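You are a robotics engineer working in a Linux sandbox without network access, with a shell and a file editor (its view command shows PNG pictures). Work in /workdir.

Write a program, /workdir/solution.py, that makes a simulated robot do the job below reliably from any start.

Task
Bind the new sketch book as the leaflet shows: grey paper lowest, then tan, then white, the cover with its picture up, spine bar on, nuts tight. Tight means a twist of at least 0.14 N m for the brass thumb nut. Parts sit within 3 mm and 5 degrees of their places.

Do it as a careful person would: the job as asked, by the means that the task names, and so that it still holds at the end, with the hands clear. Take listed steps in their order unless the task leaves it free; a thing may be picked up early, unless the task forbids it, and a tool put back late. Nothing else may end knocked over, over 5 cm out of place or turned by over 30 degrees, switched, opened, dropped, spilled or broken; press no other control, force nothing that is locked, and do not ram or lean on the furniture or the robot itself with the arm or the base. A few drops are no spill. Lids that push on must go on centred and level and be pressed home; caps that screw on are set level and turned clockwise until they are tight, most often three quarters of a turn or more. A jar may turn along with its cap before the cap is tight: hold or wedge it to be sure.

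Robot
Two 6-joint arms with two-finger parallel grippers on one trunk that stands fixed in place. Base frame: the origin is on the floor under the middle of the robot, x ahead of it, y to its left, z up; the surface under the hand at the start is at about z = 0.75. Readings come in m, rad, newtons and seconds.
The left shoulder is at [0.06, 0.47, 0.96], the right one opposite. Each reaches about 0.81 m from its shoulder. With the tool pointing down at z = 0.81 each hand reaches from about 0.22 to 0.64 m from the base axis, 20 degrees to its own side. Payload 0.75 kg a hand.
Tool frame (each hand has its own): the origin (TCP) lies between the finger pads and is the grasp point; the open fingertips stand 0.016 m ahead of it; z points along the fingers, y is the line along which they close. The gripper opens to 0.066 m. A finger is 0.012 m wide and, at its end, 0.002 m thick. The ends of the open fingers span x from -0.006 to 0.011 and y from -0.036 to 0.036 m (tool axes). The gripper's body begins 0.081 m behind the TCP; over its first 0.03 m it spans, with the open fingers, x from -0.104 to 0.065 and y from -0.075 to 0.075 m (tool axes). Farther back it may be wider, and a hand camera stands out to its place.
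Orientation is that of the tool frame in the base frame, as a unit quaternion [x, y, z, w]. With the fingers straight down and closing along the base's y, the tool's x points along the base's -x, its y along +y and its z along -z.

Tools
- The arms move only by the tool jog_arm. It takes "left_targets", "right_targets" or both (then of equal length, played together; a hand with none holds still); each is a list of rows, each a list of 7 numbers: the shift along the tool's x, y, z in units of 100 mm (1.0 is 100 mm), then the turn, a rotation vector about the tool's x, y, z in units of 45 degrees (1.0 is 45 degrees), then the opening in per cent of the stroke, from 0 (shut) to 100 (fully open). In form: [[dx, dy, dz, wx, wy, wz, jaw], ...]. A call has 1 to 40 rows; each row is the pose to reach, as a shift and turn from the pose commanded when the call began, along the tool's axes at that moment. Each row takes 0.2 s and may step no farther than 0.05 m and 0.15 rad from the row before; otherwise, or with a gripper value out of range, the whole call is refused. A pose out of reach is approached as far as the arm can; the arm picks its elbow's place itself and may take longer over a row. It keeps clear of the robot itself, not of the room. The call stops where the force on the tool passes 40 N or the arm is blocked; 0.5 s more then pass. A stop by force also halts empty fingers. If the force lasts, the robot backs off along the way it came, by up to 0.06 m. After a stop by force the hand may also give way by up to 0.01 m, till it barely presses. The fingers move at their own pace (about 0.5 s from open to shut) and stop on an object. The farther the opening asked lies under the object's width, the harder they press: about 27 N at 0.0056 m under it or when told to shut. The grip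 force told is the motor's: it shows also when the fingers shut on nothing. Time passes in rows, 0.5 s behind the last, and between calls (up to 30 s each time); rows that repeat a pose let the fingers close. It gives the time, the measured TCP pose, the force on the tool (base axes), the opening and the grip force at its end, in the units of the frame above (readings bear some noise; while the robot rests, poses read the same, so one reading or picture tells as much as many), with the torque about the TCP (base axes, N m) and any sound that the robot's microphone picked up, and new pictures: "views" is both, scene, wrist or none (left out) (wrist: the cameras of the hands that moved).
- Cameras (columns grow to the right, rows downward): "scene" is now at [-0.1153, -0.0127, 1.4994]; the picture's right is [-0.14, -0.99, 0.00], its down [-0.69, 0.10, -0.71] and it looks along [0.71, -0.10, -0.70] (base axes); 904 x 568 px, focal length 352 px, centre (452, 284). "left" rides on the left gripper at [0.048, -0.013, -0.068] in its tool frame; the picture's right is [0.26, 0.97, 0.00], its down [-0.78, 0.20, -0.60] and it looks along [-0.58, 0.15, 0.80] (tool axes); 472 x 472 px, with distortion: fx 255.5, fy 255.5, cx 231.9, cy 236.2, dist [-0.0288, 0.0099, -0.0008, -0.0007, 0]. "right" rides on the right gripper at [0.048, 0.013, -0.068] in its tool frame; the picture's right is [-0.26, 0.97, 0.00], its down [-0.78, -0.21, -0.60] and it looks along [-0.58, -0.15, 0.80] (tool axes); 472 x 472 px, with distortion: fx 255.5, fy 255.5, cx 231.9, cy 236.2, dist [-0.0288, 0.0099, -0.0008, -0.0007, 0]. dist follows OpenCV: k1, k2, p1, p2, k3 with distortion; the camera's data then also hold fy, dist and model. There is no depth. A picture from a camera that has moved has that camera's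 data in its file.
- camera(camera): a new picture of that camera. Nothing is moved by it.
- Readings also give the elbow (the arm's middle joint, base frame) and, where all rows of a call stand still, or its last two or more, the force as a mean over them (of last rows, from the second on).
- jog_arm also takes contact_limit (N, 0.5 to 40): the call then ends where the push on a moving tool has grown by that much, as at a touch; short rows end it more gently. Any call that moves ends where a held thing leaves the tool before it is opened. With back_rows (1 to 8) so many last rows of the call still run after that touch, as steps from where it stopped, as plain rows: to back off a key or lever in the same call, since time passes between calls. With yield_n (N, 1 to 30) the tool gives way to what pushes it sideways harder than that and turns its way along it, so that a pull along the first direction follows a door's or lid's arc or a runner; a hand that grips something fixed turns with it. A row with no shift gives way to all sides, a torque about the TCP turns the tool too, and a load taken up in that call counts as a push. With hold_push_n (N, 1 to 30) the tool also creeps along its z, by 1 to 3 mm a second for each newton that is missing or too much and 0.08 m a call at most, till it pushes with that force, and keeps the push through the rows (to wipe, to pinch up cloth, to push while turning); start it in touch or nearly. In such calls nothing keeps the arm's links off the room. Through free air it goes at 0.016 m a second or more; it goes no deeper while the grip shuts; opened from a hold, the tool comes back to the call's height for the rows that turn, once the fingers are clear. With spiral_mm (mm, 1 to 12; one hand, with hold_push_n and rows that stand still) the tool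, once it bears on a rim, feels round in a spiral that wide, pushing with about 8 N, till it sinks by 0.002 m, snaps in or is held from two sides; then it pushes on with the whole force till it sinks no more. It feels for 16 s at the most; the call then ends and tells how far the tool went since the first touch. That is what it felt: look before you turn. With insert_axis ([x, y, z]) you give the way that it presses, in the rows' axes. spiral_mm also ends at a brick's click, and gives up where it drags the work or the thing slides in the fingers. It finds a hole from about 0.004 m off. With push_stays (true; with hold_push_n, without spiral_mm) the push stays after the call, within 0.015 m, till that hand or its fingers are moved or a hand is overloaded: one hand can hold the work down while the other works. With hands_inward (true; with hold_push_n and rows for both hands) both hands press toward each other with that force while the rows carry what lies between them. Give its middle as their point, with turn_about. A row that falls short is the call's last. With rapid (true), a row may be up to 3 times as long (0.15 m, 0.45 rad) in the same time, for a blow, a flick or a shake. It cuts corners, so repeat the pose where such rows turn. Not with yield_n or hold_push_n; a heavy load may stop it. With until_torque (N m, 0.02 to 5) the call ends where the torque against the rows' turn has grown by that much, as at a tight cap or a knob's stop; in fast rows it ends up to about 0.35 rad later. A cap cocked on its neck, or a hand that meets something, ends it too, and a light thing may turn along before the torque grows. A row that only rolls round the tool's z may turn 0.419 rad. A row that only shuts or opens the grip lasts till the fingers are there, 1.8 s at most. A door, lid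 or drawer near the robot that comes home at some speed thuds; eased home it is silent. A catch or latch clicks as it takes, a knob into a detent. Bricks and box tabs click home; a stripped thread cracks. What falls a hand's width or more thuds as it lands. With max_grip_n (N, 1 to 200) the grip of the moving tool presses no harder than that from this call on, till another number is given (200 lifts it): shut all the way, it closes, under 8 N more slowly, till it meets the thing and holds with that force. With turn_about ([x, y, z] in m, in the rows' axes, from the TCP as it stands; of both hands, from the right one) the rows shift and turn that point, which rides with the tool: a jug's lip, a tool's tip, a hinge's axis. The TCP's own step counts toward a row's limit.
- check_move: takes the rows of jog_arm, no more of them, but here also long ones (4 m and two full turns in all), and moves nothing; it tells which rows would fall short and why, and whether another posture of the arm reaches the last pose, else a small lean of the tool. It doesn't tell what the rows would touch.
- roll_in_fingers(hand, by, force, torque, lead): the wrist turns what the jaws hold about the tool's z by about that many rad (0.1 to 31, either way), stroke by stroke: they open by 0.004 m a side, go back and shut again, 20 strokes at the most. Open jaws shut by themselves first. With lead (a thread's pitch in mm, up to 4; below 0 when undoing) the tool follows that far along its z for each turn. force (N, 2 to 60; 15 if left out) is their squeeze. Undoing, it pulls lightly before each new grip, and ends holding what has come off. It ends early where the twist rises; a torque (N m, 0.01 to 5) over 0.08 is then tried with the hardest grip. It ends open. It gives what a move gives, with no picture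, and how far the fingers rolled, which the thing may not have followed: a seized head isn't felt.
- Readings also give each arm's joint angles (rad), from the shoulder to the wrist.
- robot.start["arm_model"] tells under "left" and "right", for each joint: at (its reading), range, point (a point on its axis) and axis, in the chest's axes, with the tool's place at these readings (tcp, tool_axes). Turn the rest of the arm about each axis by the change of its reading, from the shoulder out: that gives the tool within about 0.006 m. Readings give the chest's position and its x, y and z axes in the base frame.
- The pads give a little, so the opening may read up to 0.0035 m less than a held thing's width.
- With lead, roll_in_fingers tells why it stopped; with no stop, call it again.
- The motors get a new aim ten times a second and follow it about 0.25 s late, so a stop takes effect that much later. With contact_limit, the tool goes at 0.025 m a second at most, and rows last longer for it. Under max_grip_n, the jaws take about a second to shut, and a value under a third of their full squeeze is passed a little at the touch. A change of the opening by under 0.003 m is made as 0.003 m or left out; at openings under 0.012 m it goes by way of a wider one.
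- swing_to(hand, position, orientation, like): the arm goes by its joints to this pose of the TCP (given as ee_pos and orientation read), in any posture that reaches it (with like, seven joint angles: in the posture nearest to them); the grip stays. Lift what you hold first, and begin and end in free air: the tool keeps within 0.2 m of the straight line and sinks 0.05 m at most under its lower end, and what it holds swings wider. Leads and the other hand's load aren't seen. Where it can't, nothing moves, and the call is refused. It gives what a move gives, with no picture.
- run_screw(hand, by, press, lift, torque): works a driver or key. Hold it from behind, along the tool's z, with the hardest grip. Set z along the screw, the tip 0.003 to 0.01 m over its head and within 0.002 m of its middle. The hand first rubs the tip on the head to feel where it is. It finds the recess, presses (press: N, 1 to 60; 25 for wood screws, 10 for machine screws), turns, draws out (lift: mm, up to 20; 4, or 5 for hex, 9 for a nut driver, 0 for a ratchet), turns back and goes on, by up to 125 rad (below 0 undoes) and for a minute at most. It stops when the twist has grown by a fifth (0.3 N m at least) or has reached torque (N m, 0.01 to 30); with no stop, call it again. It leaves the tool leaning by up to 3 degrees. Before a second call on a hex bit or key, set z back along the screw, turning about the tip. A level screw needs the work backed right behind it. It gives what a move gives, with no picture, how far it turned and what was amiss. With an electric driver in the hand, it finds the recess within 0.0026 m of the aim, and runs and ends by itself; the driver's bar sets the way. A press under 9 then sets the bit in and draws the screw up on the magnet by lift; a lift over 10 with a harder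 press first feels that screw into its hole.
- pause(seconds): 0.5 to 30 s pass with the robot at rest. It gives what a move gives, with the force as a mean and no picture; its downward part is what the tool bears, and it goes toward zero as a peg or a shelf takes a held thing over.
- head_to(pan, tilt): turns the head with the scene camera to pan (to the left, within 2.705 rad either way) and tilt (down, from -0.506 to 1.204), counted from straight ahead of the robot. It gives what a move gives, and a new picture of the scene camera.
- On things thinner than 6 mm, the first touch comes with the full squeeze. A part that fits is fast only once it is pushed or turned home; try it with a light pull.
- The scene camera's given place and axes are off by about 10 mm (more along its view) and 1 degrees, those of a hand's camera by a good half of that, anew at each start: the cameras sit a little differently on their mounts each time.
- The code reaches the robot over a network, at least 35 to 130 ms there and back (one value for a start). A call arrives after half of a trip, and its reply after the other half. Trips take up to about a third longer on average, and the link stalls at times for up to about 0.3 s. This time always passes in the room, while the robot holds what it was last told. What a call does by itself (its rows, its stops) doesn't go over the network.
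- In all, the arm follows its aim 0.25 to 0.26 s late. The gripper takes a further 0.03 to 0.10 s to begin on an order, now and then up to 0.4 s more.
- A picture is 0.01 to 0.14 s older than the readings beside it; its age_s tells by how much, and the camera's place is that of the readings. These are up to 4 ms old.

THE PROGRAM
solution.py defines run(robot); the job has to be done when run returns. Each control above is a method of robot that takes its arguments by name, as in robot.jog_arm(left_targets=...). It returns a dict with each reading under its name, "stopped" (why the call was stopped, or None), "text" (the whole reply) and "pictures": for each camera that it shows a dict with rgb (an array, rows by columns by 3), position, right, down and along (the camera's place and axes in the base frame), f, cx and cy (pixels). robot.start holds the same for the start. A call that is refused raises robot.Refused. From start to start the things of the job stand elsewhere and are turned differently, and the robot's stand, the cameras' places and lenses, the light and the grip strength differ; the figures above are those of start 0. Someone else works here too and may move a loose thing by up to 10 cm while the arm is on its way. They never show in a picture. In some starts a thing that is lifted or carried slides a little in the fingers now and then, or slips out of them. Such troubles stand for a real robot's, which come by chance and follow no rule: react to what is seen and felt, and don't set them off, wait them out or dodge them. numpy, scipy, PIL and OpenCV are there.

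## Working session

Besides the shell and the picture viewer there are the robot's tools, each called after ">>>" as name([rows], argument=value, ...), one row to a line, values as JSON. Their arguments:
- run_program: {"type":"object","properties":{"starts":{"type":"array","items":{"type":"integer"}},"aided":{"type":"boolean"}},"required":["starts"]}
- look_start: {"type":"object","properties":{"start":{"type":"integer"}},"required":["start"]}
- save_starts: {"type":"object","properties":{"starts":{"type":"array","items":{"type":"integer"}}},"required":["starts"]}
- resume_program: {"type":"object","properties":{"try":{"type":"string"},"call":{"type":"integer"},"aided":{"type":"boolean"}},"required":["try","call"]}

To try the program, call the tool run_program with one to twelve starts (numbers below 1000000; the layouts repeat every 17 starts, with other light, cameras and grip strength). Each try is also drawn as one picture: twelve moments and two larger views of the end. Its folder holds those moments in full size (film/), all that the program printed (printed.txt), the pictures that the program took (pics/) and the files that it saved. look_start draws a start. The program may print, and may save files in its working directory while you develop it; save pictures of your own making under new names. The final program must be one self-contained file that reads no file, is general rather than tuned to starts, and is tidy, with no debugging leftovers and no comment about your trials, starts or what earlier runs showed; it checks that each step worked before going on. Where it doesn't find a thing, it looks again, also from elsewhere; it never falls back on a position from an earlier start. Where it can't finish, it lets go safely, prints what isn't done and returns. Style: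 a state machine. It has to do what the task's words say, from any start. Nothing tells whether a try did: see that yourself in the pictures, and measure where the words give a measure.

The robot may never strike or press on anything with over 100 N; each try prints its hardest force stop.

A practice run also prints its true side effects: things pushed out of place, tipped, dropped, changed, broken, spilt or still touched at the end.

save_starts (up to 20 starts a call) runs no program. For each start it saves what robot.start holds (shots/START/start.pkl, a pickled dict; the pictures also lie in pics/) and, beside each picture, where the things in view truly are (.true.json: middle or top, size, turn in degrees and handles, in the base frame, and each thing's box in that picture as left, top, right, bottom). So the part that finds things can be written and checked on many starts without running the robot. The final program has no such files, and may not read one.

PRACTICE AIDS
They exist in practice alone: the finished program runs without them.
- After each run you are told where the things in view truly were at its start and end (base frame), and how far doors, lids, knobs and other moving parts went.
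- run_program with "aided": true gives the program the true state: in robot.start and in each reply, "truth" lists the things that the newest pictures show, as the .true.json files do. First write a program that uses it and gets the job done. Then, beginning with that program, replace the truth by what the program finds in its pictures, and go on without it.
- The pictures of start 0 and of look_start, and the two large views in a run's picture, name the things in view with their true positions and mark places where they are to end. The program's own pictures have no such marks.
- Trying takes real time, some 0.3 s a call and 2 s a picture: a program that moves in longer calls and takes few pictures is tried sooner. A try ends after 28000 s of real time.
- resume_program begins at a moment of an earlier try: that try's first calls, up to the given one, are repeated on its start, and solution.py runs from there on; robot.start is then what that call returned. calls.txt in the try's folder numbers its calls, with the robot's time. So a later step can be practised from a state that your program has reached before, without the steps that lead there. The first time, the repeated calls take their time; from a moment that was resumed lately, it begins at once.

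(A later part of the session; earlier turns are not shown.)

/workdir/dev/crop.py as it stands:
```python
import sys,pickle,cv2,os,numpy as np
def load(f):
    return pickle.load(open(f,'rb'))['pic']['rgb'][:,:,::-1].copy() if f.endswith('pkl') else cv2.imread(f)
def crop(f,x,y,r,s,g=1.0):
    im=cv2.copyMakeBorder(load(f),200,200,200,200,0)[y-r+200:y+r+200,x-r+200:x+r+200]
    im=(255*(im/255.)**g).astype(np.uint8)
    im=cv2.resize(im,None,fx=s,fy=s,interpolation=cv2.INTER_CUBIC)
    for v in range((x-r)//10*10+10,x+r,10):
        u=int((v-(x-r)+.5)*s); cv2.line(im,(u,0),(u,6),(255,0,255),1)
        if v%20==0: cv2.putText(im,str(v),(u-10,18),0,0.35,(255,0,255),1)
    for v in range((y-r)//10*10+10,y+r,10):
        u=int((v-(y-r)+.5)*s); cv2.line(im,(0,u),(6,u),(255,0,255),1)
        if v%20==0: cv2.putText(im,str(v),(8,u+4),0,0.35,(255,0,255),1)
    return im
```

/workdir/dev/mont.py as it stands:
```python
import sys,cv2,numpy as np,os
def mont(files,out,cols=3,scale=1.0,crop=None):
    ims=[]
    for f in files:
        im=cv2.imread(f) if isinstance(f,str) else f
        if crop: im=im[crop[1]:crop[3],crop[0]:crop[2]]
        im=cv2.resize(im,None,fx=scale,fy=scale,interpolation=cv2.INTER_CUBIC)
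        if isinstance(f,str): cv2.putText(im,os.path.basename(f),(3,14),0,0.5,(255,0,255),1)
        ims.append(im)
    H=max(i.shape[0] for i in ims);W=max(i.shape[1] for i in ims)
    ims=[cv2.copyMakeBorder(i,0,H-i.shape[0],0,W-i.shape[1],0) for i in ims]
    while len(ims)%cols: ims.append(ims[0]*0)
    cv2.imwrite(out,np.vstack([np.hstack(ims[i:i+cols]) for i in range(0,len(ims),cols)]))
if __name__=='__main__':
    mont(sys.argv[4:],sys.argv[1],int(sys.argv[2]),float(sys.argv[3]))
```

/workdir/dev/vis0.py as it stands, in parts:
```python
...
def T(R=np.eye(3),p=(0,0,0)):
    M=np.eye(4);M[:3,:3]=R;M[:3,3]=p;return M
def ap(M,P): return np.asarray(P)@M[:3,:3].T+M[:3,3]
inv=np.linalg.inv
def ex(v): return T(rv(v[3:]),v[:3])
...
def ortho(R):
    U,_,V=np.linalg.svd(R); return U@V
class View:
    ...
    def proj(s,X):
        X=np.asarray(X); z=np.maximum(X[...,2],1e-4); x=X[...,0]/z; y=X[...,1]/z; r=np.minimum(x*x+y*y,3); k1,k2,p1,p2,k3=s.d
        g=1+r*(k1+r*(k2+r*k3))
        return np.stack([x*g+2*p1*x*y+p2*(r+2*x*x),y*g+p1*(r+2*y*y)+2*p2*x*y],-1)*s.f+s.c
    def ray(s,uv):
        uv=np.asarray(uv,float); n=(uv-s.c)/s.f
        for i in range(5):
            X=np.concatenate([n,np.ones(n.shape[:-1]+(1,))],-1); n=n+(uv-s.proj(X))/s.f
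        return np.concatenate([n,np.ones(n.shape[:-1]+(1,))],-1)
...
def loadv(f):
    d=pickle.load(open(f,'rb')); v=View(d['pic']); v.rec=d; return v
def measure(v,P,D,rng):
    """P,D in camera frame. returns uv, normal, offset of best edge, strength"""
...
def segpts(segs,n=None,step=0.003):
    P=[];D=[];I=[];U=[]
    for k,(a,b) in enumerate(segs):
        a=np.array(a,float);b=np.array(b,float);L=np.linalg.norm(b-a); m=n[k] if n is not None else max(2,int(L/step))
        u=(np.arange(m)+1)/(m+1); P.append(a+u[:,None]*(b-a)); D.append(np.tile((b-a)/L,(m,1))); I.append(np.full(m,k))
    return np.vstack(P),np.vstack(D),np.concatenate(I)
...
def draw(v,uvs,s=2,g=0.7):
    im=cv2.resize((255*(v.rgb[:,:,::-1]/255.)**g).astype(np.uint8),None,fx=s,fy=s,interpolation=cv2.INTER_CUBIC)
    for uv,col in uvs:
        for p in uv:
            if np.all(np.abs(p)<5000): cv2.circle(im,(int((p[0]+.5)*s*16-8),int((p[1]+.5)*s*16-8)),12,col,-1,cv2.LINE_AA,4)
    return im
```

View /workdir/v/a.png

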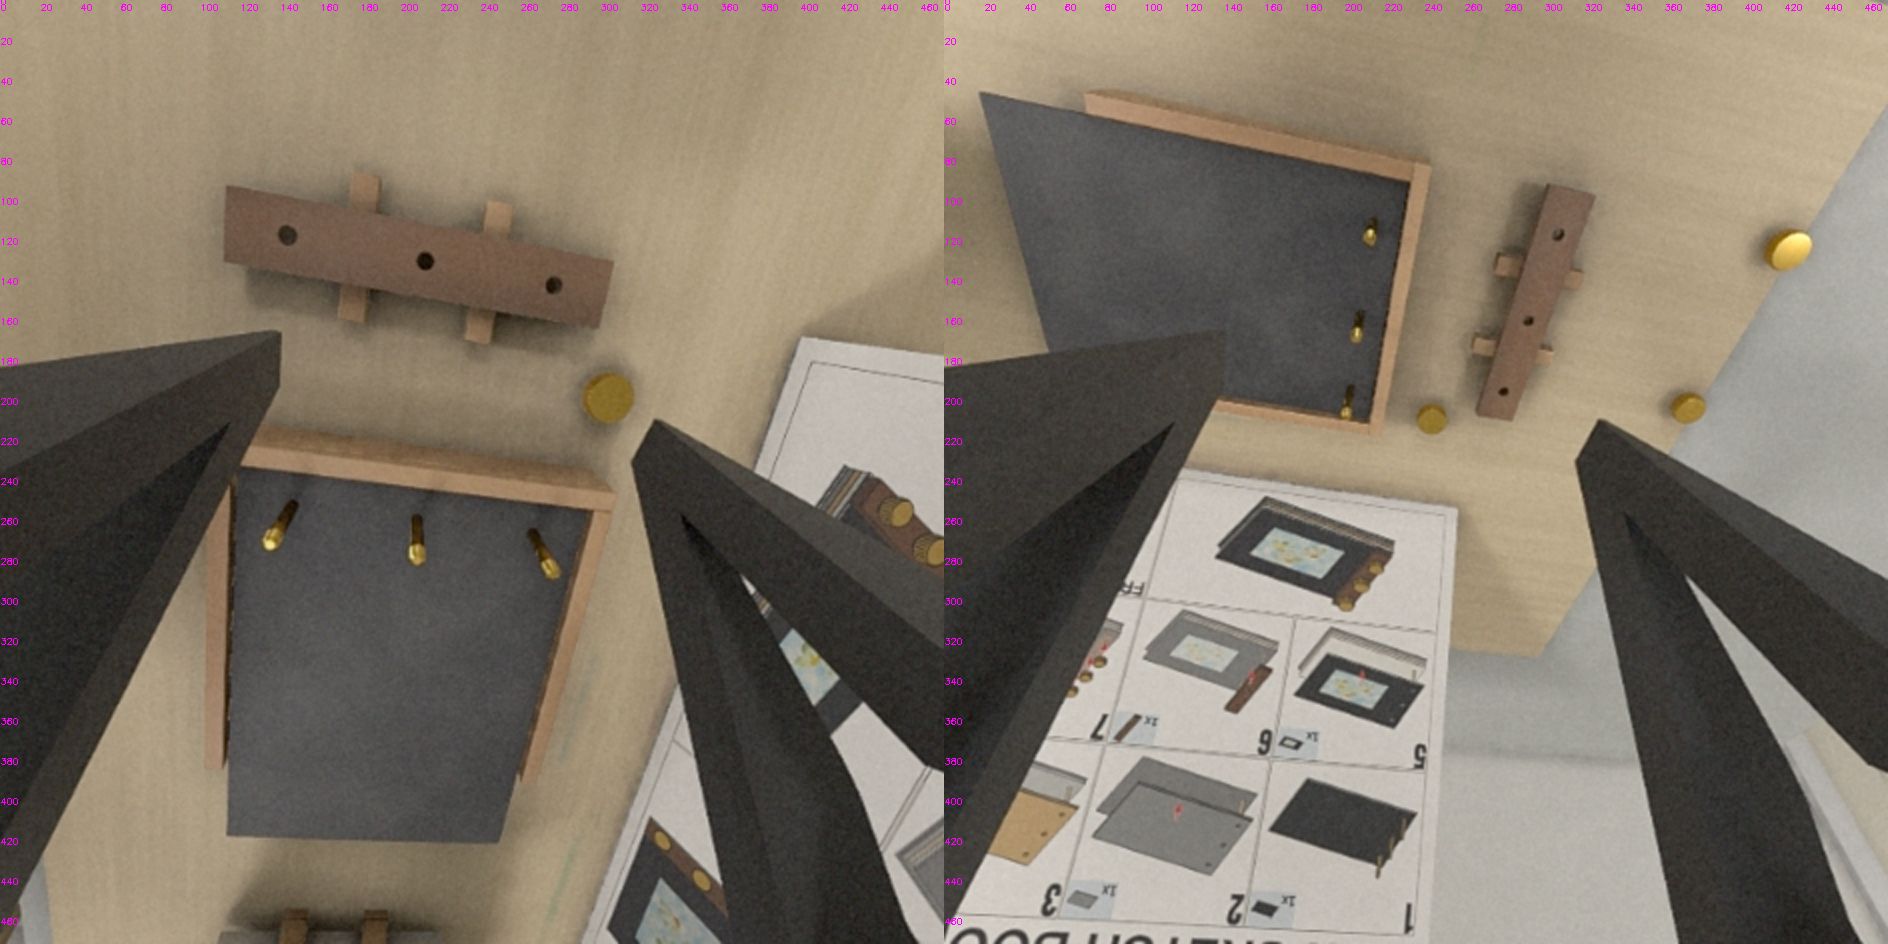

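```bash
cd /workdir && cat > /tmp/a.py <<'E'
exec(open('/workdir/dev/vis0.py').read())
A=loadv('/workdir/runs/005_start11/l18.pkl');B=loadv('/workdir/runs/005_start11/l05.pkl')
a=dict(cnr=(227,835),cfr=(499,843),bnl=(227,186),bfl=(613,262),bfr=(598,328),bnr=(225,261),h0=(288,236),h1=(425,261),h2=(554,285),jofl=(615,493),wo=(206,768),wi=(223,769),t0=(270,542),t1=(418,556),t2=(552,571),lf=(802,337),nut=(609,399))
b=dict(cnr=(979,92),bnr=(1548,184),bnl=(1595,195),bfl=(1511,421),bfr=(1477,417),h0=(1558,235),h1=(1528,321),h2=(1504,392),jofl=(1382,432),wo=(1084,96),wi=(1086,112),t0=(1370,239),t1=(1357,336),t2=(1346,413),bd=(1539,657),lf=(1458,509),nut=(1432,420))
a={k:np.array(v)/2-.25 for k,v in a.items()};b={k:(np.array(v)-[944,0])/2-.25 for k,v in b.items()}
K=dict(cnr=(-.0675,-.095,.789),cfr=(.0675,-.095,.789),bnl=(-.0775,.187,.780),bfl=(.0575,.187,.78),bfr=(.0575,.163,.78),bnr=(-.0775,.163,.78),bd=(.35,.315,.762))
c=np.array([0.425,0.055,0])
U=[k for k in a if k in b and k not in K]
def res(x):
    X={**K,**{k:x[12+3*i:15+3*i] for i,k in enumerate(U)}}
    r=[]
    for v,o,d in((A,a,x[:6]),(B,b,x[6:12])):
        M=inv(T(p=-c)@v.T@ex(d))
        r+=[v.proj(ap(M,np.array(X[k])))-o[k] for k in o]
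    return np.concatenate(r)
s=least_squares(res,np.r_[np.zeros(12),np.tile([0,0.08,0.8],len(U))])
print(s.fun.std(),s.x[:6],s.x[6:12])
for i,k in enumerate(U): print(k,s.x[12+3*i:15+3*i])
E
python3 /tmp/a.py
```

```text
0.2753594913461758 [ 0.0007  0.0003  0.006  -0.0265 -0.018   0.0745] [-0.0007 -0.0037  0.0041 -0.0387 -0.0463  0.0557]
h0 [-0.0567  0.1748  0.7824]
h1 [-0.0101  0.1748  0.7828]
h2 [0.0367 0.175  0.7825]
jofl [0.0749 0.1036 0.7927]
wo [-0.0753 -0.0472  0.7944]
wi [-0.0689 -0.0487  0.7928]
t0 [-0.0471  0.0814  0.8223]
t1 [0.0002 0.0811 0.8202]
t2 [0.0473 0.0805 0.8194]
lf [0.1499 0.1749 0.769 ]
nut [0.0717 0.1368 0.7724]
```

```bash
cd /workdir && python3 - <<'E'
import sys; sys.path.insert(0,'/workdir/dev')
from crop import *; from mont import mont
d='/workdir/runs/005_start11/'
mont([crop(d+'l00.pkl',120,185,40,7,.5),crop(d+'l00.pkl',335,225,40,7,.5),crop(d+'l03.pkl',240,205,40,7,.5),crop(d+'r23.pkl',125,210,40,7,.5),crop(d+'r23.pkl',335,165,40,7,.5),crop(d+'r26.pkl',215,185,40,7,.5)],'/workdir/v/a.png',3)
mont([crop(d+'r23.pkl',236,236,236,1.3,.45),crop(d+'r24.pkl',236,236,236,1.3,.45),crop(d+'r25.pkl',236,236,236,1.3,.45),crop(d+'l00.pkl',236,236,236,1.3,.45),crop(d+'l01.pkl',236,236,236,1.3,.45),crop(d+'l02.pkl',236,236,236,1.3,.45)],'/workdir/v/b.png',3)
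for n in 'l00 l01 l02 l03 l04'.split(): print(pickle.load(open(d+n+'.pkl','rb'))['left_grip_width'])
E
```

```text
0.0661
0.0459
0.026
0.0101
0.0
```

View /workdir/v/a.png

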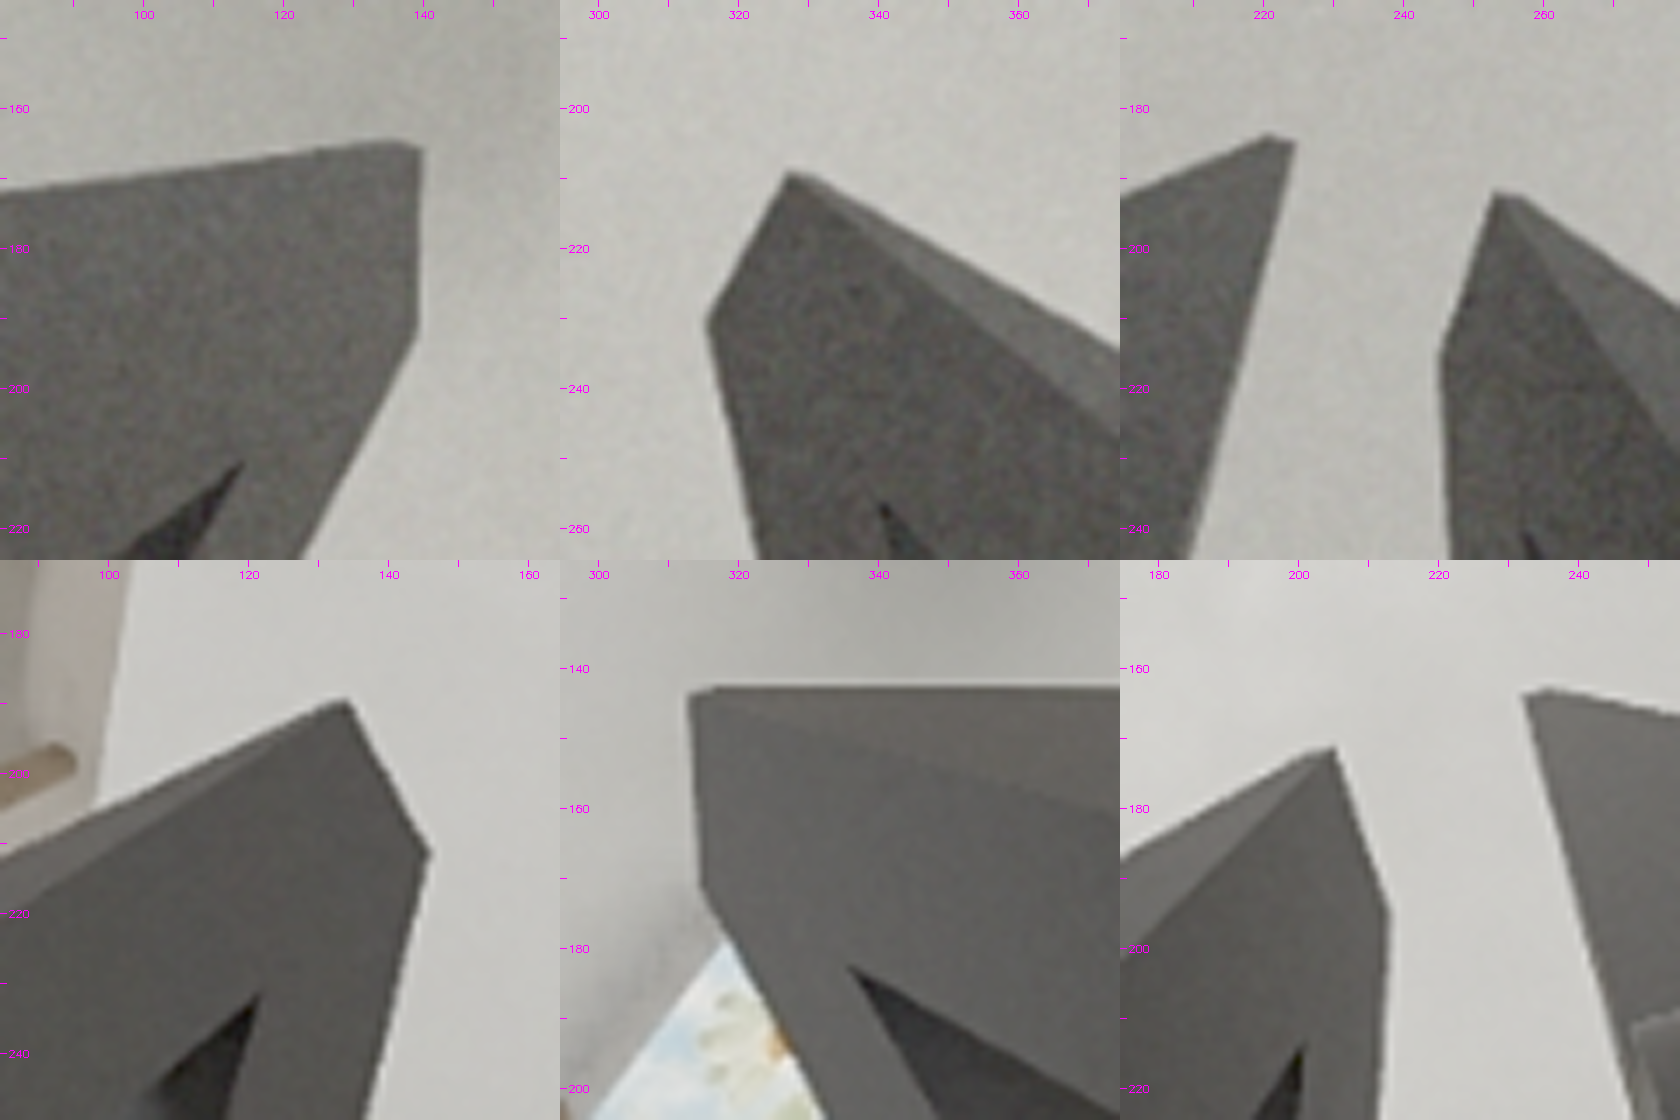

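View /workdir/v/b.png

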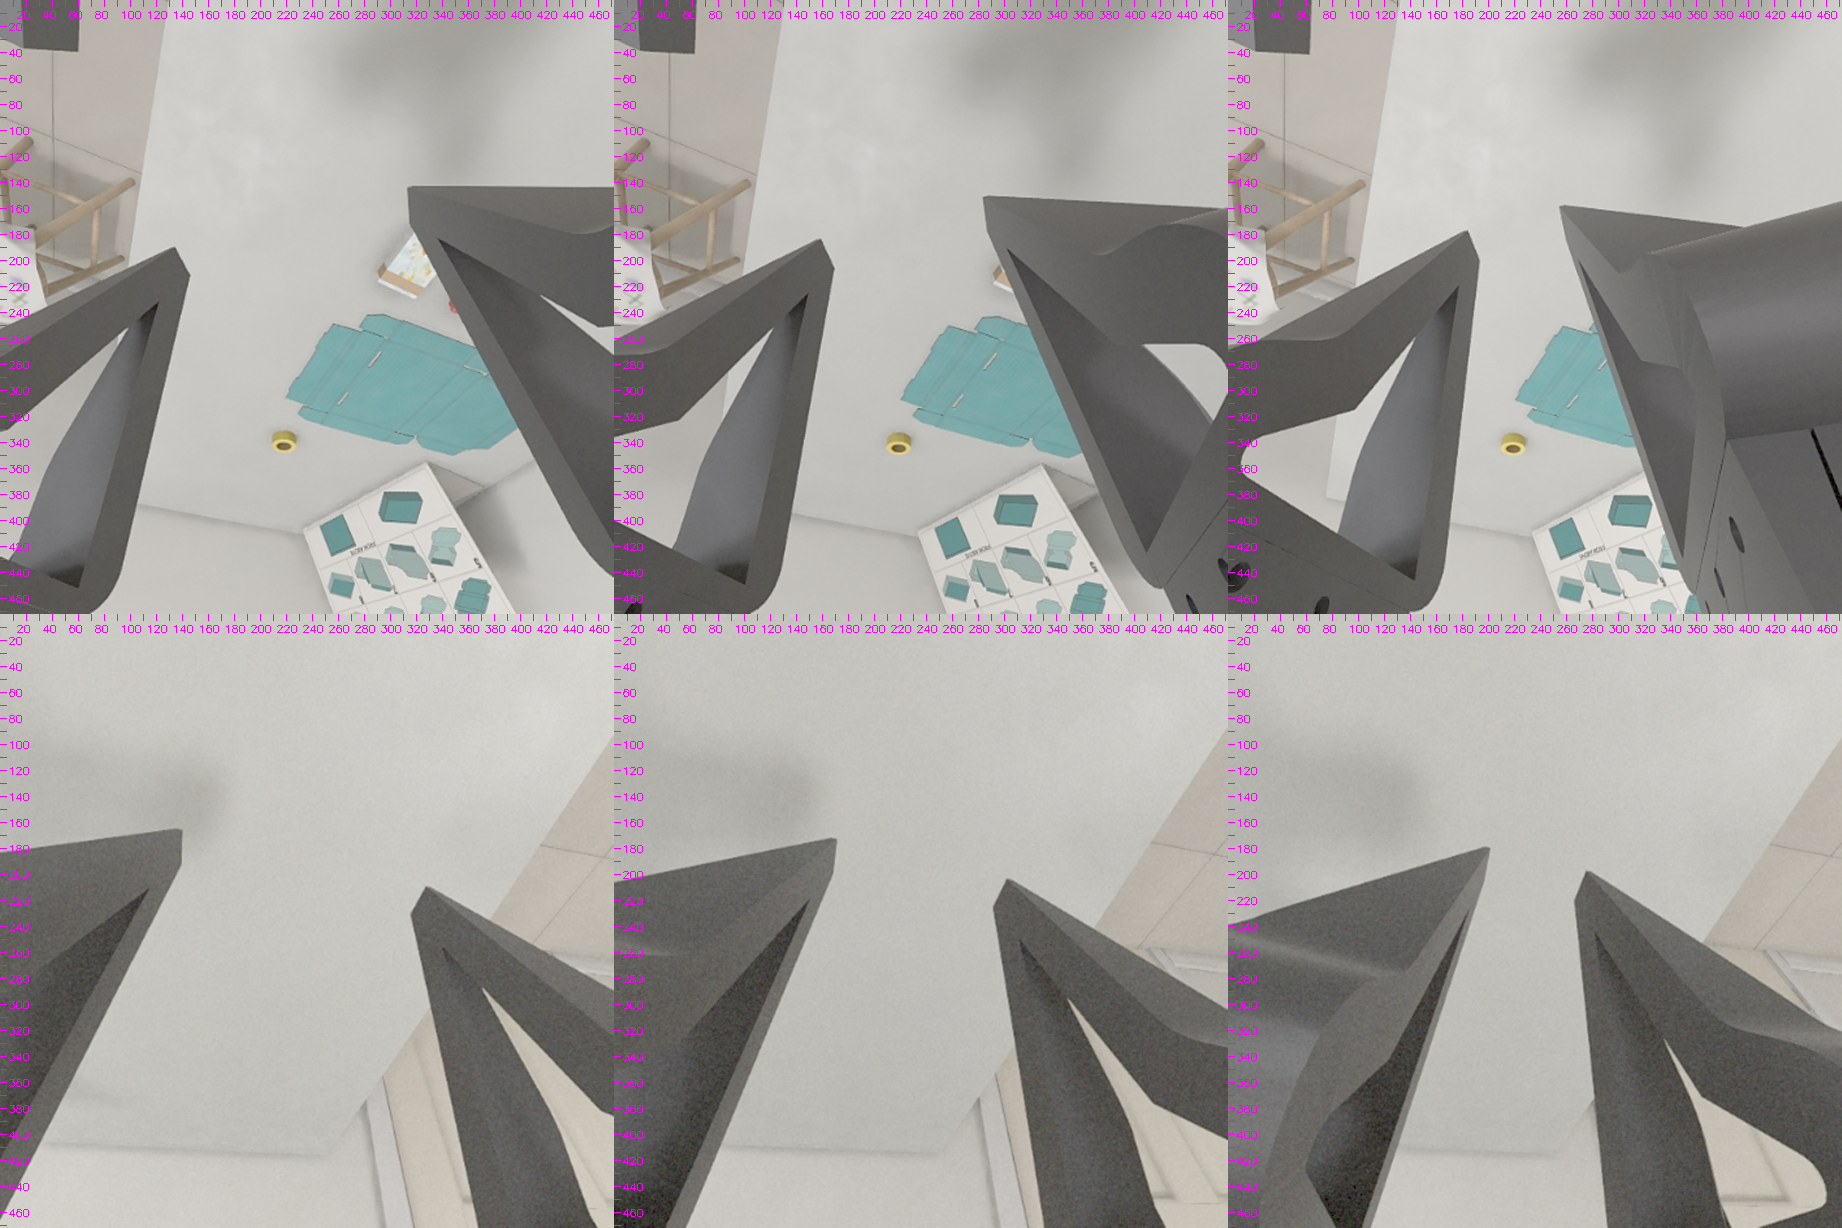

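```bash
cd /workdir && cat >> dev/vis0.py <<'E'
def mount0(h):
    sg=1 if h=='left' else -1
    along=np.array([-0.5764,0.153*sg,0.8027]); right=np.array([0.2562*sg,0.9666,0])
    return T(ortho(np.c_[right,np.cross(along,right),along]),[0.0476,-0.0127*sg,-0.068])
E
cat > /tmp/a.py <<'E'
exec(open('/workdir/dev/vis0.py').read())
d='/workdir/runs/005_start11/'
# clicks
obs={'left':(loadv(d+'l00.pkl'),.0661,{(-1,'A'):(139.7,166),(-1,'B'):(139.2,192),(1,'A'):(327.3,209.2),(1,'B'):(315.6,230.5)},{(-1,'F'):(20,418),(1,'F'):(366,462),(-1,'O'):(0,183),(1,'O'):(420,259)}),
'right':(loadv(d+'r23.pkl'),.066,{(-1,'A'):(134,189.6),(-1,'B'):(145.7,211.5),(1,'A'):(313,143.6),(1,'B'):(314.6,171)},{(-1,'F'):(97,420),(1,'F'):(440,405),(-1,'O'):(40,234),(1,'O'):(470,143.5)})}
def res(x):
    xa,xb,xb2,xc2,yc2=x[:5]; r=[]
    for k,(h,(v,w,pts,lines)) in enumerate(obs.items()):
        e=x[5+6*k:11+6*k]; M=inv(mount0(h)@ex(e)); r+=list(e/np.array([.005]*3+[.01]*3))
        for (s,n),uv in pts.items():
            r+=list(v.proj(ap(M,[xa if n=='A' else xb,s*w/2,.016]))-uv)
        for (s,n),uv in lines.items():
            if n=='F': a,b=[xb,s*w/2,.016],[xb2,s*w/2,-.03]
            else: a,b=[xa,s*(w/2+.0013),.016],[xc2,s*(w/2+yc2),-.01]
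            nn=np.cross(ap(M,a),ap(M,b)); nn/=np.linalg.norm(nn); r.append(255*nn@v.ray(uv))
    return np.array(r)
s=least_squares(res,np.r_[.006,-.006,-.006,.018,.01,np.zeros(12)],x_scale=.001)
print(s.x[:5],s.x[5:11],s.x[11:],s.fun)
E
python3 /tmp/a.py
```

```text
[ 0.0129  0.003  -0.0054  0.0196  0.0061] [ 0.0037 -0.003   0.0023  0.0121 -0.0271  0.0028] [-0.0016  0.0036 -0.0009 -0.0003  0.025   0.01  ] [ 0.7431 -0.5942  0.4696  1.2095 -2.713   0.2811  0.0119 -1.1211 -0.4343 -0.5025 -0.5397 -0.2426 -0.4357  0.2937  0.4625  1.0463 -0.1376 -1.4641 -0.3132
  0.7285 -0.1808 -0.0346  2.4977  1.0046  0.1982  0.5146  0.2411  0.5794  0.5213  0.0627  0.7386 -0.5263 -0.0184 -0.8893 -0.1747  0.4934]
```

```bash
cd /workdir && cat > dev/fing.py <<'E'
exec(open('/workdir/dev/vis0.py').read())
import glob
def fsegs(g,w):
    xa,xb,xb2,xc2,yc2,t=g; S=[]
    for s in(-1,1):
        y=s*w/2
        S+=[([xa,y,.016],[xb,y,.016]),([xb,y,.016],[xb2,y,-.035]),([xa,y+s*t,.016],[xc2,y+s*yc2,-.012])]
    return S
N=[8,40,25]*2
g=np.array([.0129,.003,-.006,.0196,.0065,.0013])
sets=[]
for st in(3,10,11):
    sets.append(('left',[loadv(f'/workdir/runs/005_start{st}/l0{k}.pkl') for k in range(3)]))
    sets.append(('right',[loadv(f'/workdir/runs/005_start{st}/r{k}.pkl') for k in (23,24)]))
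for h,vs in sets:
    for v in vs: v.w_=v.rec[h+'_grip_width']
for st in range(17):
    if st in(3,10,11): continue
    r=pickle.load(open(f'/workdir/shots/{st}/start.pkl','rb'))
    for h in('left','right'):
        v=View(r['pictures'][h]); v.w_=r[h+'_grip_width']; sets.append((h,[v]))
def coarse(h,v):
    gray=np.log(v.im.mean(2)+8)
    P,D,I=segpts(fsegs(g,v.w_),N); best=[]
    uv0=None
    G=np.array(np.meshgrid(*[np.arange(-.014,.0141,.001)]*3)).reshape(3,-1).T
    M=inv(mount0(h)); X=ap(M,P); Dc=D@M[:3,:3].T
    uv=v.proj(X); t=v.proj(X+Dc*1e-4)-uv; t/=np.linalg.norm(t,axis=1)[:,None]; n=np.c_[-t[:,1],t[:,0]]
    sg=np.array([1,1,-1,-1,-1,1])[I][:,None]
    U=v.proj(X[None]+G[:,None]).astype(np.float32)
    gb=cv2.GaussianBlur(gray,(0,0),2)
    def at(U): return cv2.remap(gb,U[...,0].astype(np.float32),U[...,1].astype(np.float32),cv2.INTER_LINEAR,borderMode=cv2.BORDER_REPLICATE)
    d=at(U+3*n*sg)-at(U-3*n*sg)
    ins=(U>2).all(2)&(U<469).all(2)
    sc=(np.clip(d,-.8,.8)*ins).sum(1)/(ins.sum(1)+5)
    k=np.abs(sc).argmax()
    return np.r_[-G[k],0,0,0],sc[k]
E=[]
for h,vs in sets:
    e,sc=coarse(h,vs[0]); E.append(e); print(h,e*1000,sc)
E=np.array(E)
for it,rng in enumerate((8,6,4,3,2,2)):
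    obs=[]
    for (h,vs),e in zip(sets,E):
        M=inv(mount0(h)@ex(e)); o=[]
        for v in vs:
            P,D,I=segpts(fsegs(g,v.w_),N); uv,n,off,st=measure(v,ap(M,P),D@M[:3,:3].T,rng)
            ok=(uv>4).all(1)&(uv<467).all(1)&(st>8)
            o.append((uv+n*off[:,None],n,ok))
        obs.append(o)
    def rs(g,k,e):
        h,vs=sets[k]; M=inv(mount0(h)@ex(e)); r=[]
        for v,(q,n,ok) in zip(vs,obs[k]):
            P,D,I=segpts(fsegs(g,v.w_),N); r.append((((v.proj(ap(M,P))-q)*n).sum(1))[ok])
        return np.concatenate(r)
    for inner in range(3):
        H=np.zeros((6+6*len(sets),)*2); b=np.zeros(len(H)); allr=[]
        for k in range(len(sets)):
            r=rs(g,k,E[k]); J=np.array([(rs(g+d[:6],k,E[k]+d[6:])-r)/1e-6 for d in np.eye(12)*1e-6]).T
            w=1/(1+(r/(rng/5))**2)**2/ (.3*4)**2; idx=np.r_[0:6,6+6*k:12+6*k]; allr.append(r)
            H[np.ix_(idx,idx)]+=J.T@(J*w[:,None]); b[idx]-=J.T@(w*r)
            pr=1/np.array([.004]*3+[.008]*3)**2; H[idx[6:],idx[6:]]+=pr; b[idx[6:]]-=pr*E[k]
        dx=np.linalg.solve(H,b); g=g+dx[:6]; E=E+dx[6:].reshape(-1,6)
    print(it,g*1000,np.median(np.abs(np.concatenate(allr))))
for (h,vs),e,r in zip(sets,E,allr): print(h,len(vs),e[:3]*1000,np.degrees(e[3:]),len(r),np.median(np.abs(r)).round(2))
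print(E.mean(0)*1000,E.std(0)*1000)
ims=[]
for (h,vs),e in list(zip(sets,E))[:6]:
    v=vs[-1];M=inv(mount0(h)@ex(e)); ims.append(draw(v,[(v.proj(ap(M,segpts(fsegs(g,v.w_),N)[0])),(0,0,255))],1.3))
mont(ims,'/workdir/v/a.png',3)
pickle.dump((g,E[:6]),open('/workdir/dev/fing.pkl','wb'))
E
python3 dev/fing.py
```

```text
left [ 1. -2.  4.  0.  0.  0.] -0.6899332210717611
right [0. 4. 6. 0. 0. 0.] -0.6950877612789735
left [ 1. -5. -7.  0.  0.  0.] -0.6560773533701107
right [ 0. -5. -7.  0.  0.  0.] -0.6394676562176634
left [ 1. -4.  2.  0.  0.  0.] -0.7468422896025196
right [ 1.  4. -1.  0.  0.  0.] -0.7303174757799565
left [ 1. -1.  9.  0.  0.  0.] -0.5208510847281147
right [-2. -3.  6.  0.  0.  0.] -0.6083103205194537
left [ 3. -1. -9.  0.  0.  0.] -0.5433175800651904
right [-5. -8. -3.  0.  0.  0.] -0.5059277363960316
left [4. 0. 4. 0. 0. 0.] -0.6508127174630071
right [ -5.  -4. -11.   0.   0.   0.] -0.7346433930049668
left [ 4. -7.  3.  0.  0.  0.] -0.5858504945868688
right [ 0. -3.  2.  0.  0.  0.] -0.7032767794779594
left [-3.  3. 11.  0.  0.  0.] -0.4639543950162976
right [-5. -1. -3.  0.  0.  0.] -0.7385265021924151
left [ 0. -6.  6.  0.  0.  0.] -0.5397969429066639
right [-7. -4. -7.  0.  0.  0.] -0.6297252730817984
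left [ 2. -3. -3.  0.  0.  0.] -0.5125324173478891
right [-2. -6. -8.  0.  0.  0.] -0.6286338149317053
left [ 0. -9.  3.  0.  0.  0.] -0.5599749735649059
right [-5. -6. 10.  0.  0.  0.] -0.7444839982796978
left [-2. -5.  3.  0.  0.  0.] -0.4925038925069847
right [ 1.  3. -1.  0.  0.  0.] -0.44776583033681705
left [ 3. -5. -5.  0.  0.  0.] -0.5600625347617446
right [-6. -3. -9.  0.  0.  0.] -0.7452188959184861
left [ 0. -6. -6.  0.  0.  0.] -0.570718777890237
right [-5. -1.  3.  0.  0.  0.] -0.7566434342340128
left [ 1. -6.  1.  0.  0.  0.] -0.5967981199555049
right [ 1. -4. -1.  0.  0.  0.] -0.6934727548763452
left [-3. -4. -4.  0.  0.  0.] -0.6157533254054998
right [ 3. -2.  6.  0.  0.  0.] -0.4185028076171875
left [11.  1. -4.  0.  0.  0.] -0.569627168162769
right [1. 2. 5. 0. 0. 0.] -0.39920175312370654
0 [10.0044 -0.0835 -9.0597 16.7644  8.7568  0.9783] 0.2959836733727956
1 [10.1332 -0.1479 -9.0934 16.5539  9.8144  0.4694] 0.2396911814212797
2 [10.401  -0.0338 -9.2062 16.4111 10.6663 -0.1354] 0.2367625820040865
3 [10.5098  0.1343 -9.456  16.1657 11.9002 -0.1388] 0.23678000788207326
4 [10.4459  0.2976 -9.7014 15.9863 12.7455  0.335 ] 0.22006265783265302
5 [10.2753  0.3395 -9.9143 15.7932 13.341   0.9451] 0.18173777893127369
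left 3 [-0.4983 -0.9419  6.7653] [-0.1167  0.2703 -0.4593] 333 0.17
right 2 [0.6536 5.6696 8.7143] [0.0772 0.2467 0.1136] 243 0.15
left 3 [ 0.004  -2.9639 -6.0523] [ 0.383  -0.2516 -0.4462] 324 0.2
right 2 [ 1.3153 -3.9183 -4.5878] [ 0.1522 -0.2957 -0.0948] 242 0.17
left 3 [-0.5247 -2.5915  4.0047] [-0.2747  0.3455  0.5635] 329 0.22
right 2 [2.4088 5.6775 0.4873] [-0.1185 -0.1602 -0.0882] 241 0.09
left 1 [ 0.209   1.768  10.6165] [ 0.0033 -0.1748 -0.2592] 97 0.48
right 1 [-1.1122 -1.5305  8.3899] [-0.1364  0.257  -0.188 ] 130 0.44
left 1 [ 2.5845  0.3765 -6.5871] [-0.3228 -0.2143  0.1967] 119 0.22
right 1 [-4.5201 -5.9246 -1.4889] [0.1601 0.1503 0.1019] 120 0.11
left 1 [3.6105 1.4526 6.8723] [ 0.0057 -0.4519 -0.0868] 137 0.13
right 1 [-3.979  -2.4521 -8.7866] [ 0.1119 -0.1938 -0.6154] 130 0.08
left 1 [ 3.4633 -5.2015  5.062 ] [ 0.2179 -0.083  -0.2135] 107 0.12
right 1 [ 0.6959 -1.6776  4.4677] [0.0614 0.1256 0.0449] 130 0.42
left 1 [-3.9928  6.3384 11.6946] [-0.0165 -0.0944 -0.1143] 86 0.61
right 1 [-4.3145  0.5215 -0.584 ] [ 0.079  -0.0375 -0.1693] 144 0.16
left 1 [-0.1991 -3.7226  7.5651] [ 0.1201 -0.384  -0.4757] 118 0.34
right 1 [-5.6705 -2.5329 -3.691 ] [ 0.2765 -0.2004 -0.0818] 118 0.07
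left 1 [ 1.191  -1.094   0.2016] [ 0.0838 -0.139  -0.1186] 105 0.11
right 1 [-1.8788 -5.4337 -4.5012] [-0.0396  0.2213  0.3169] 120 0.09
left 1 [-0.747  -6.4405  4.3377] [ 0.3303 -0.1979  0.0048] 124 0.26
right 1 [-4.7235 -3.2222 10.4524] [ 0.3287 -0.023  -0.7991] 146 0.22
left 1 [-2.8182 -3.0507  4.5999] [-0.0454 -0.165  -0.1956] 91 0.69
right 1 [1.5418 5.5243 0.6572] [-0.0867  0.0597 -0.0328] 89 0.69
left 1 [ 2.8655 -3.9183 -3.1792] [-0.0318 -0.2611 -0.1174] 116 0.12
right 1 [-5.0809 -1.9733 -5.5821] [ 0.1305 -0.3161  0.0515] 129 0.08
left 1 [-0.209  -4.8924 -4.0263] [-0.0526 -0.2576 -0.0654] 126 0.17
right 1 [-5.2056  0.6807  5.9024] [0.2145 0.3951 0.0195] 146 0.14
left 1 [ 0.7087 -4.5233  2.3031] [ 0.0344 -0.3393  0.0947] 111 0.1
right 1 [ 1.1364 -3.1631  1.7909] [-0.2117  0.1956 -0.0204] 128 0.42
left 1 [-3.4239 -1.968  -3.0309] [ 0.0118 -0.4016 -0.1223] 121 0.27
right 1 [3.867  0.6666 7.9348] [0.11   0.1922 0.0836] 82 0.56
left 1 [ 9.298   2.7711 -2.0753] [0.0306 0.4757 0.2748] 111 0.14
right 1 [1.1596 4.5475 7.0134] [-0.0221  0.1486  0.1398] 74 0.57
[-0.3584 -1.0924  1.9312  0.743  -0.8001 -1.4158] [3.2366 3.5321 5.615  2.8219 4.353  4.5725]
```

View /workdir/v/a.png

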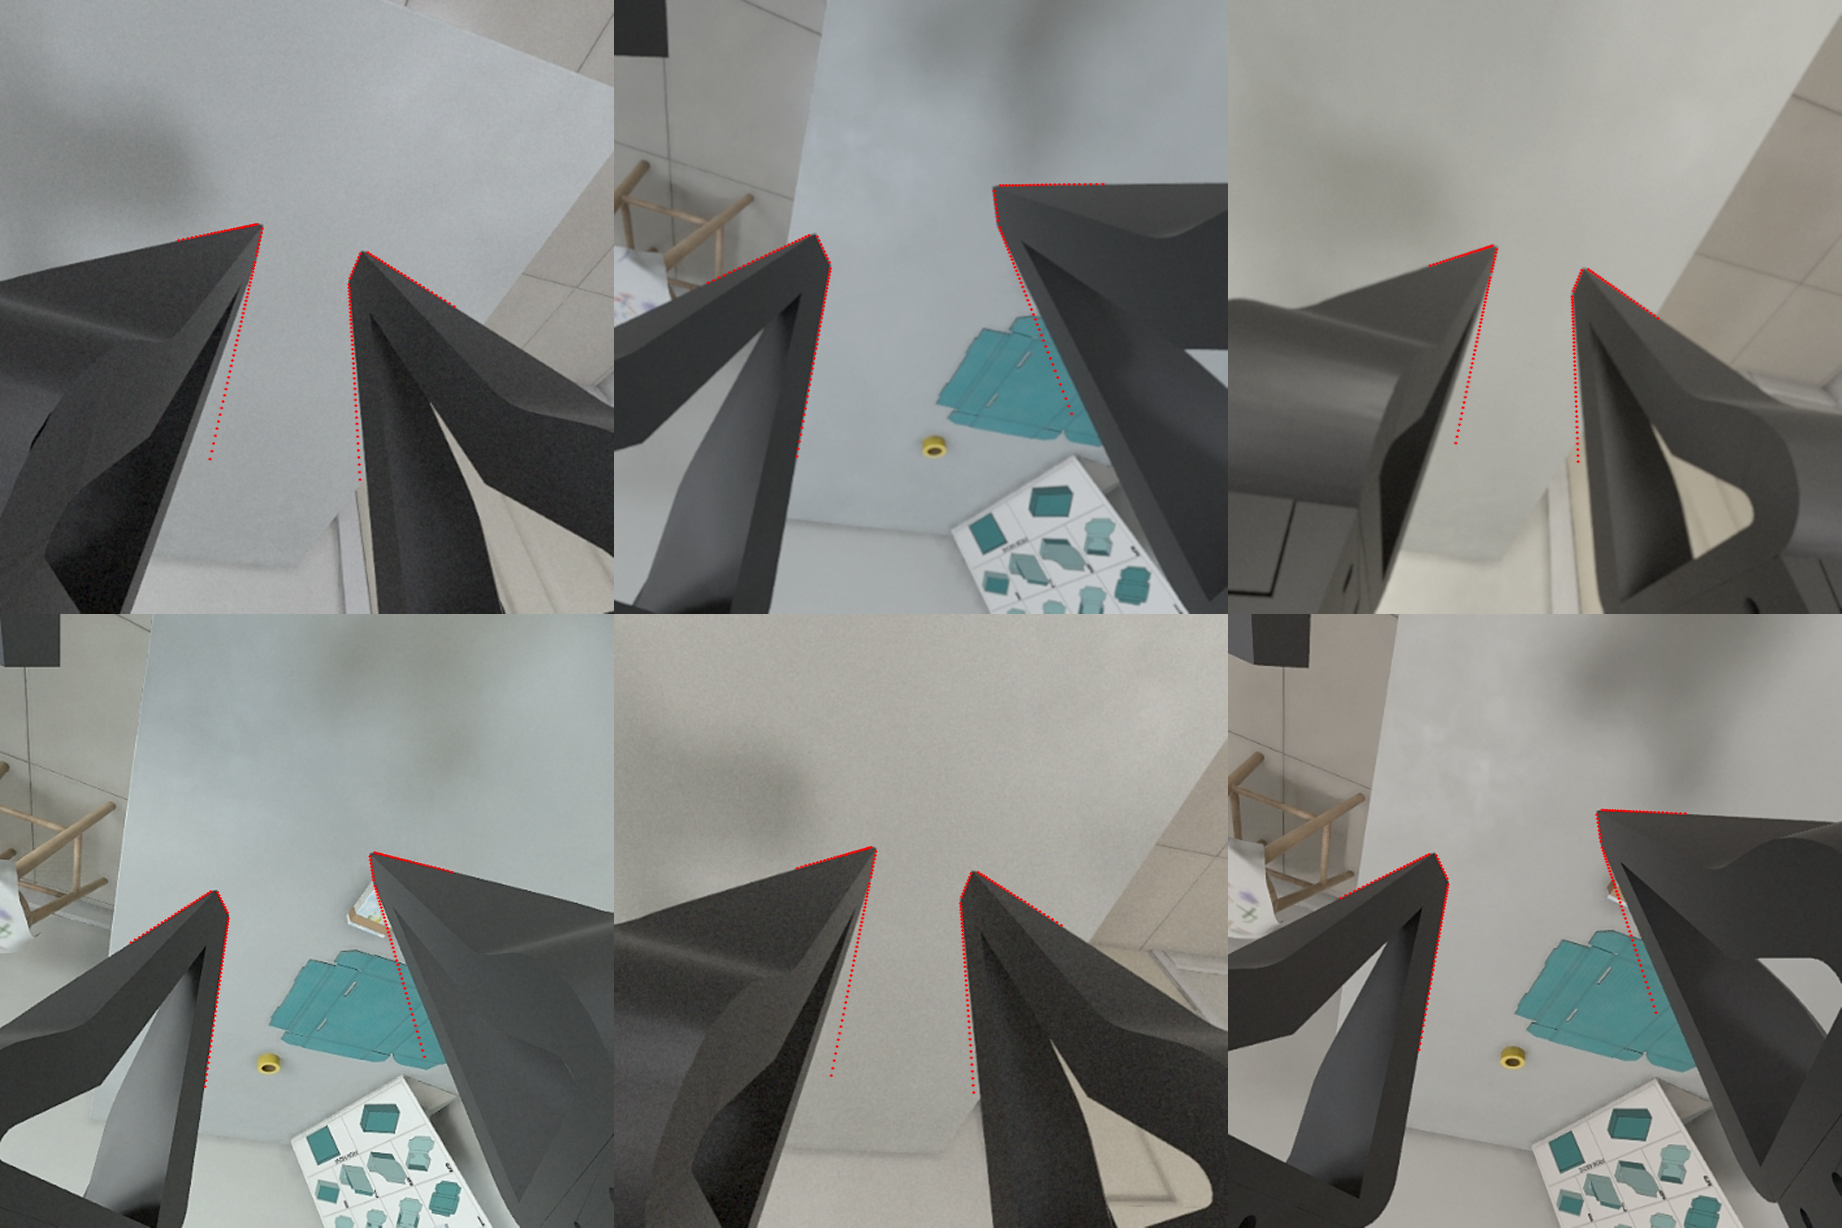

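```bash
cd /workdir && python3 - <<'E'
s=open('dev/fing.py').read()
s=s.replace("xa,xb,xb2,xc2,yc2,t=g","xa,xb,xb2,xc2,yc2,t,yb2,y0=g").replace("y=s*w/2\n","y=s*(w/2+y0)\n").replace("[xb2,y,-.035]","[xb2,y+s*yb2,-.035]")
s=s.replace("g=np.array([.0129,.003,-.006,.0196,.0065,.0013])","g=np.array([.0103,.0003,-.0099,.0158,.0135,.0011,.003,0])")
s=s.replace("6+6*len(sets)","8+6*len(sets)").replace("g+d[:6],k,E[k]+d[6:]","g+d[:8],k,E[k]+d[8:]").replace("np.eye(12)","np.eye(14)").replace("np.r_[0:6,6+6*k:12+6*k]","np.r_[0:8,8+6*k:14+6*k]").replace("idx[6:]","idx[8:]").replace("dx[:6]","dx[:8]").replace("dx[6:]","dx[8:]").replace("(8,6,4,3,2,2)","(12,8,6,4,3,2,2,2,2)").replace("; print(h,e*1000,sc)","")
open('dev/fing.py','w').write(s)
E
python3 dev/fing.py
```

```text
0 [  9.6584   0.1356 -17.3084  15.394   14.1841   2.393    4.7683  -0.0674] 0.09184886840596085
1 [  9.754   -0.0204 -18.3629  15.443   13.9535   2.1557   4.9935  -0.0051] 0.08005380344177176
2 [  9.7883  -0.0205 -18.3714  15.4411  13.9662   2.094    4.99     0.002 ] 0.07413222337270514
3 [  9.7915  -0.0246 -18.3659  15.4354  13.9691   2.0727   4.984    0.0056] 0.07239516554279607
4 [  9.7894  -0.038  -18.3526  15.4324  13.9524   2.0446   4.9737   0.0118] 0.07201565185879112
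5 [  9.7708  -0.0693 -18.3051  15.4284  13.9054   2.0173   4.941    0.0271] 0.07363295700092382
6 [  9.7726  -0.0649 -18.3117  15.4202  13.9185   2.0256   4.9386   0.0285] 0.07197818599112427
7 [  9.7722  -0.0632 -18.3082  15.4203  13.9164   2.0285   4.9362   0.0278] 0.07144266782884418
8 [  9.7719  -0.065  -18.3154  15.4191  13.915    2.0263   4.9385   0.0291] 0.07120625656120619
left 3 [-0.6061 -0.9775  6.5788] [-0.2737  0.2387 -0.4266] 438 0.11
right 2 [1.0148 5.9714 8.3297] [0.0311 0.2055 0.1274] 292 0.07
left 3 [-0.7117 -2.617  -5.68  ] [ 0.6392  0.0791 -0.2544] 438 0.12
right 2 [ 0.391  -3.5817 -5.0951] [ 0.2115  0.2816 -0.0659] 292 0.05
left 3 [-0.091  -2.8013  3.7429] [-0.5253  0.0204  0.6615] 438 0.1
right 2 [2.5618 5.7974 0.2675] [-0.2321 -0.1516 -0.1186] 292 0.09
left 1 [-0.7851  1.6092 10.2174] [-0.1294  0.038  -0.041 ] 101 0.08
right 1 [-0.5572 -1.4955  7.9458] [-0.2643  0.2741 -0.0244] 141 0.06
left 1 [ 3.4014 -1.8317 -0.4221] [-0.2808 -0.0764 -0.1591] 103 0.06
right 1 [-3.6614 -5.2523 -3.2   ] [0.3198 0.0268 0.3645] 127 0.07
left 1 [2.0304 1.1433 6.8767] [-0.2647  0.2814  0.0503] 137 0.07
right 1 [-3.7488 -2.1018 -9.5535] [ 0.1646 -0.1436 -0.4976] 146 0.05
left 1 [ 2.9303 -5.4257  4.0684] [ 0.1168 -0.0326  0.1849] 113 0.07
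right 1 [ 1.2202 -1.6432  4.7792] [0.115  0.1699 0.2282] 146 0.04
left 1 [-5.2081  5.4084 12.8296] [-0.2513 -0.0875 -0.0479] 105 0.07
right 1 [-3.4682 -0.1202 -0.9014] [-0.399  -0.3705 -0.3835] 146 0.06
left 1 [-1.5365 -3.5687  7.3418] [ 0.3793  0.1154 -0.0744] 119 0.06
right 1 [-5.2478 -1.7723 -5.4816] [ 0.4367 -0.1198  0.1864] 141 0.07
left 1 [-0.1482 -1.0356 -1.3631] [0.0346 0.1923 0.1878] 111 0.06
right 1 [-0.3485 -4.7849 -6.3817] [ 0.0758 -0.1707  0.6126] 146 0.06
left 1 [-2.2326 -5.8811  3.1097] [ 0.5263  0.036  -0.4086] 134 0.06
right 1 [-3.7401 -3.1832 10.4965] [ 0.2932 -0.5074 -0.9827] 146 0.07
left 1 [-3.7117 -3.4379  3.487 ] [-0.3817 -0.2546 -0.3057] 105 0.14
right 1 [2.448  3.6489 2.077 ] [-0.2951 -0.0233 -0.2223] 93 0.09
left 1 [ 1.9429 -3.422  -4.3224] [ 0.0858 -0.0598 -0.2975] 131 0.05
right 1 [-4.481  -1.3713 -7.3031] [ 0.1963 -0.3343  0.3063] 146 0.06
left 1 [-1.6946 -4.3649 -5.538 ] [ 0.0359  0.0883 -0.366 ] 139 0.04
right 1 [-3.898   0.0951  5.7154] [-0.294  -0.2265 -0.1329] 146 0.05
left 1 [-1.3294 -3.8974  1.0836] [0.2217 0.3894 0.0007] 120 0.07
right 1 [ 1.8316 -3.2187  1.4174] [-0.3602  0.1129  0.1153] 146 0.07
left 1 [-4.8099 -1.5863 -2.5449] [ 0.3113  0.1399 -0.001 ] 131 0.06
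right 1 [4.7976 0.5815 6.8178] [-0.1231  0.1227 -0.0281] 97 0.08
left 1 [ 9.6193  3.6365 -2.8458] [ 0.2558  0.1975 -0.0681] 108 0.06
right 1 [2.5538 6.42   4.8204] [-0.1318 -0.0231 -0.2066] 83 0.16
[-0.4492 -1.0312  1.5109  0.1253  0.2198 -1.0713] [3.2363 3.3855 5.7249 5.1112 3.5308 5.4856]
```

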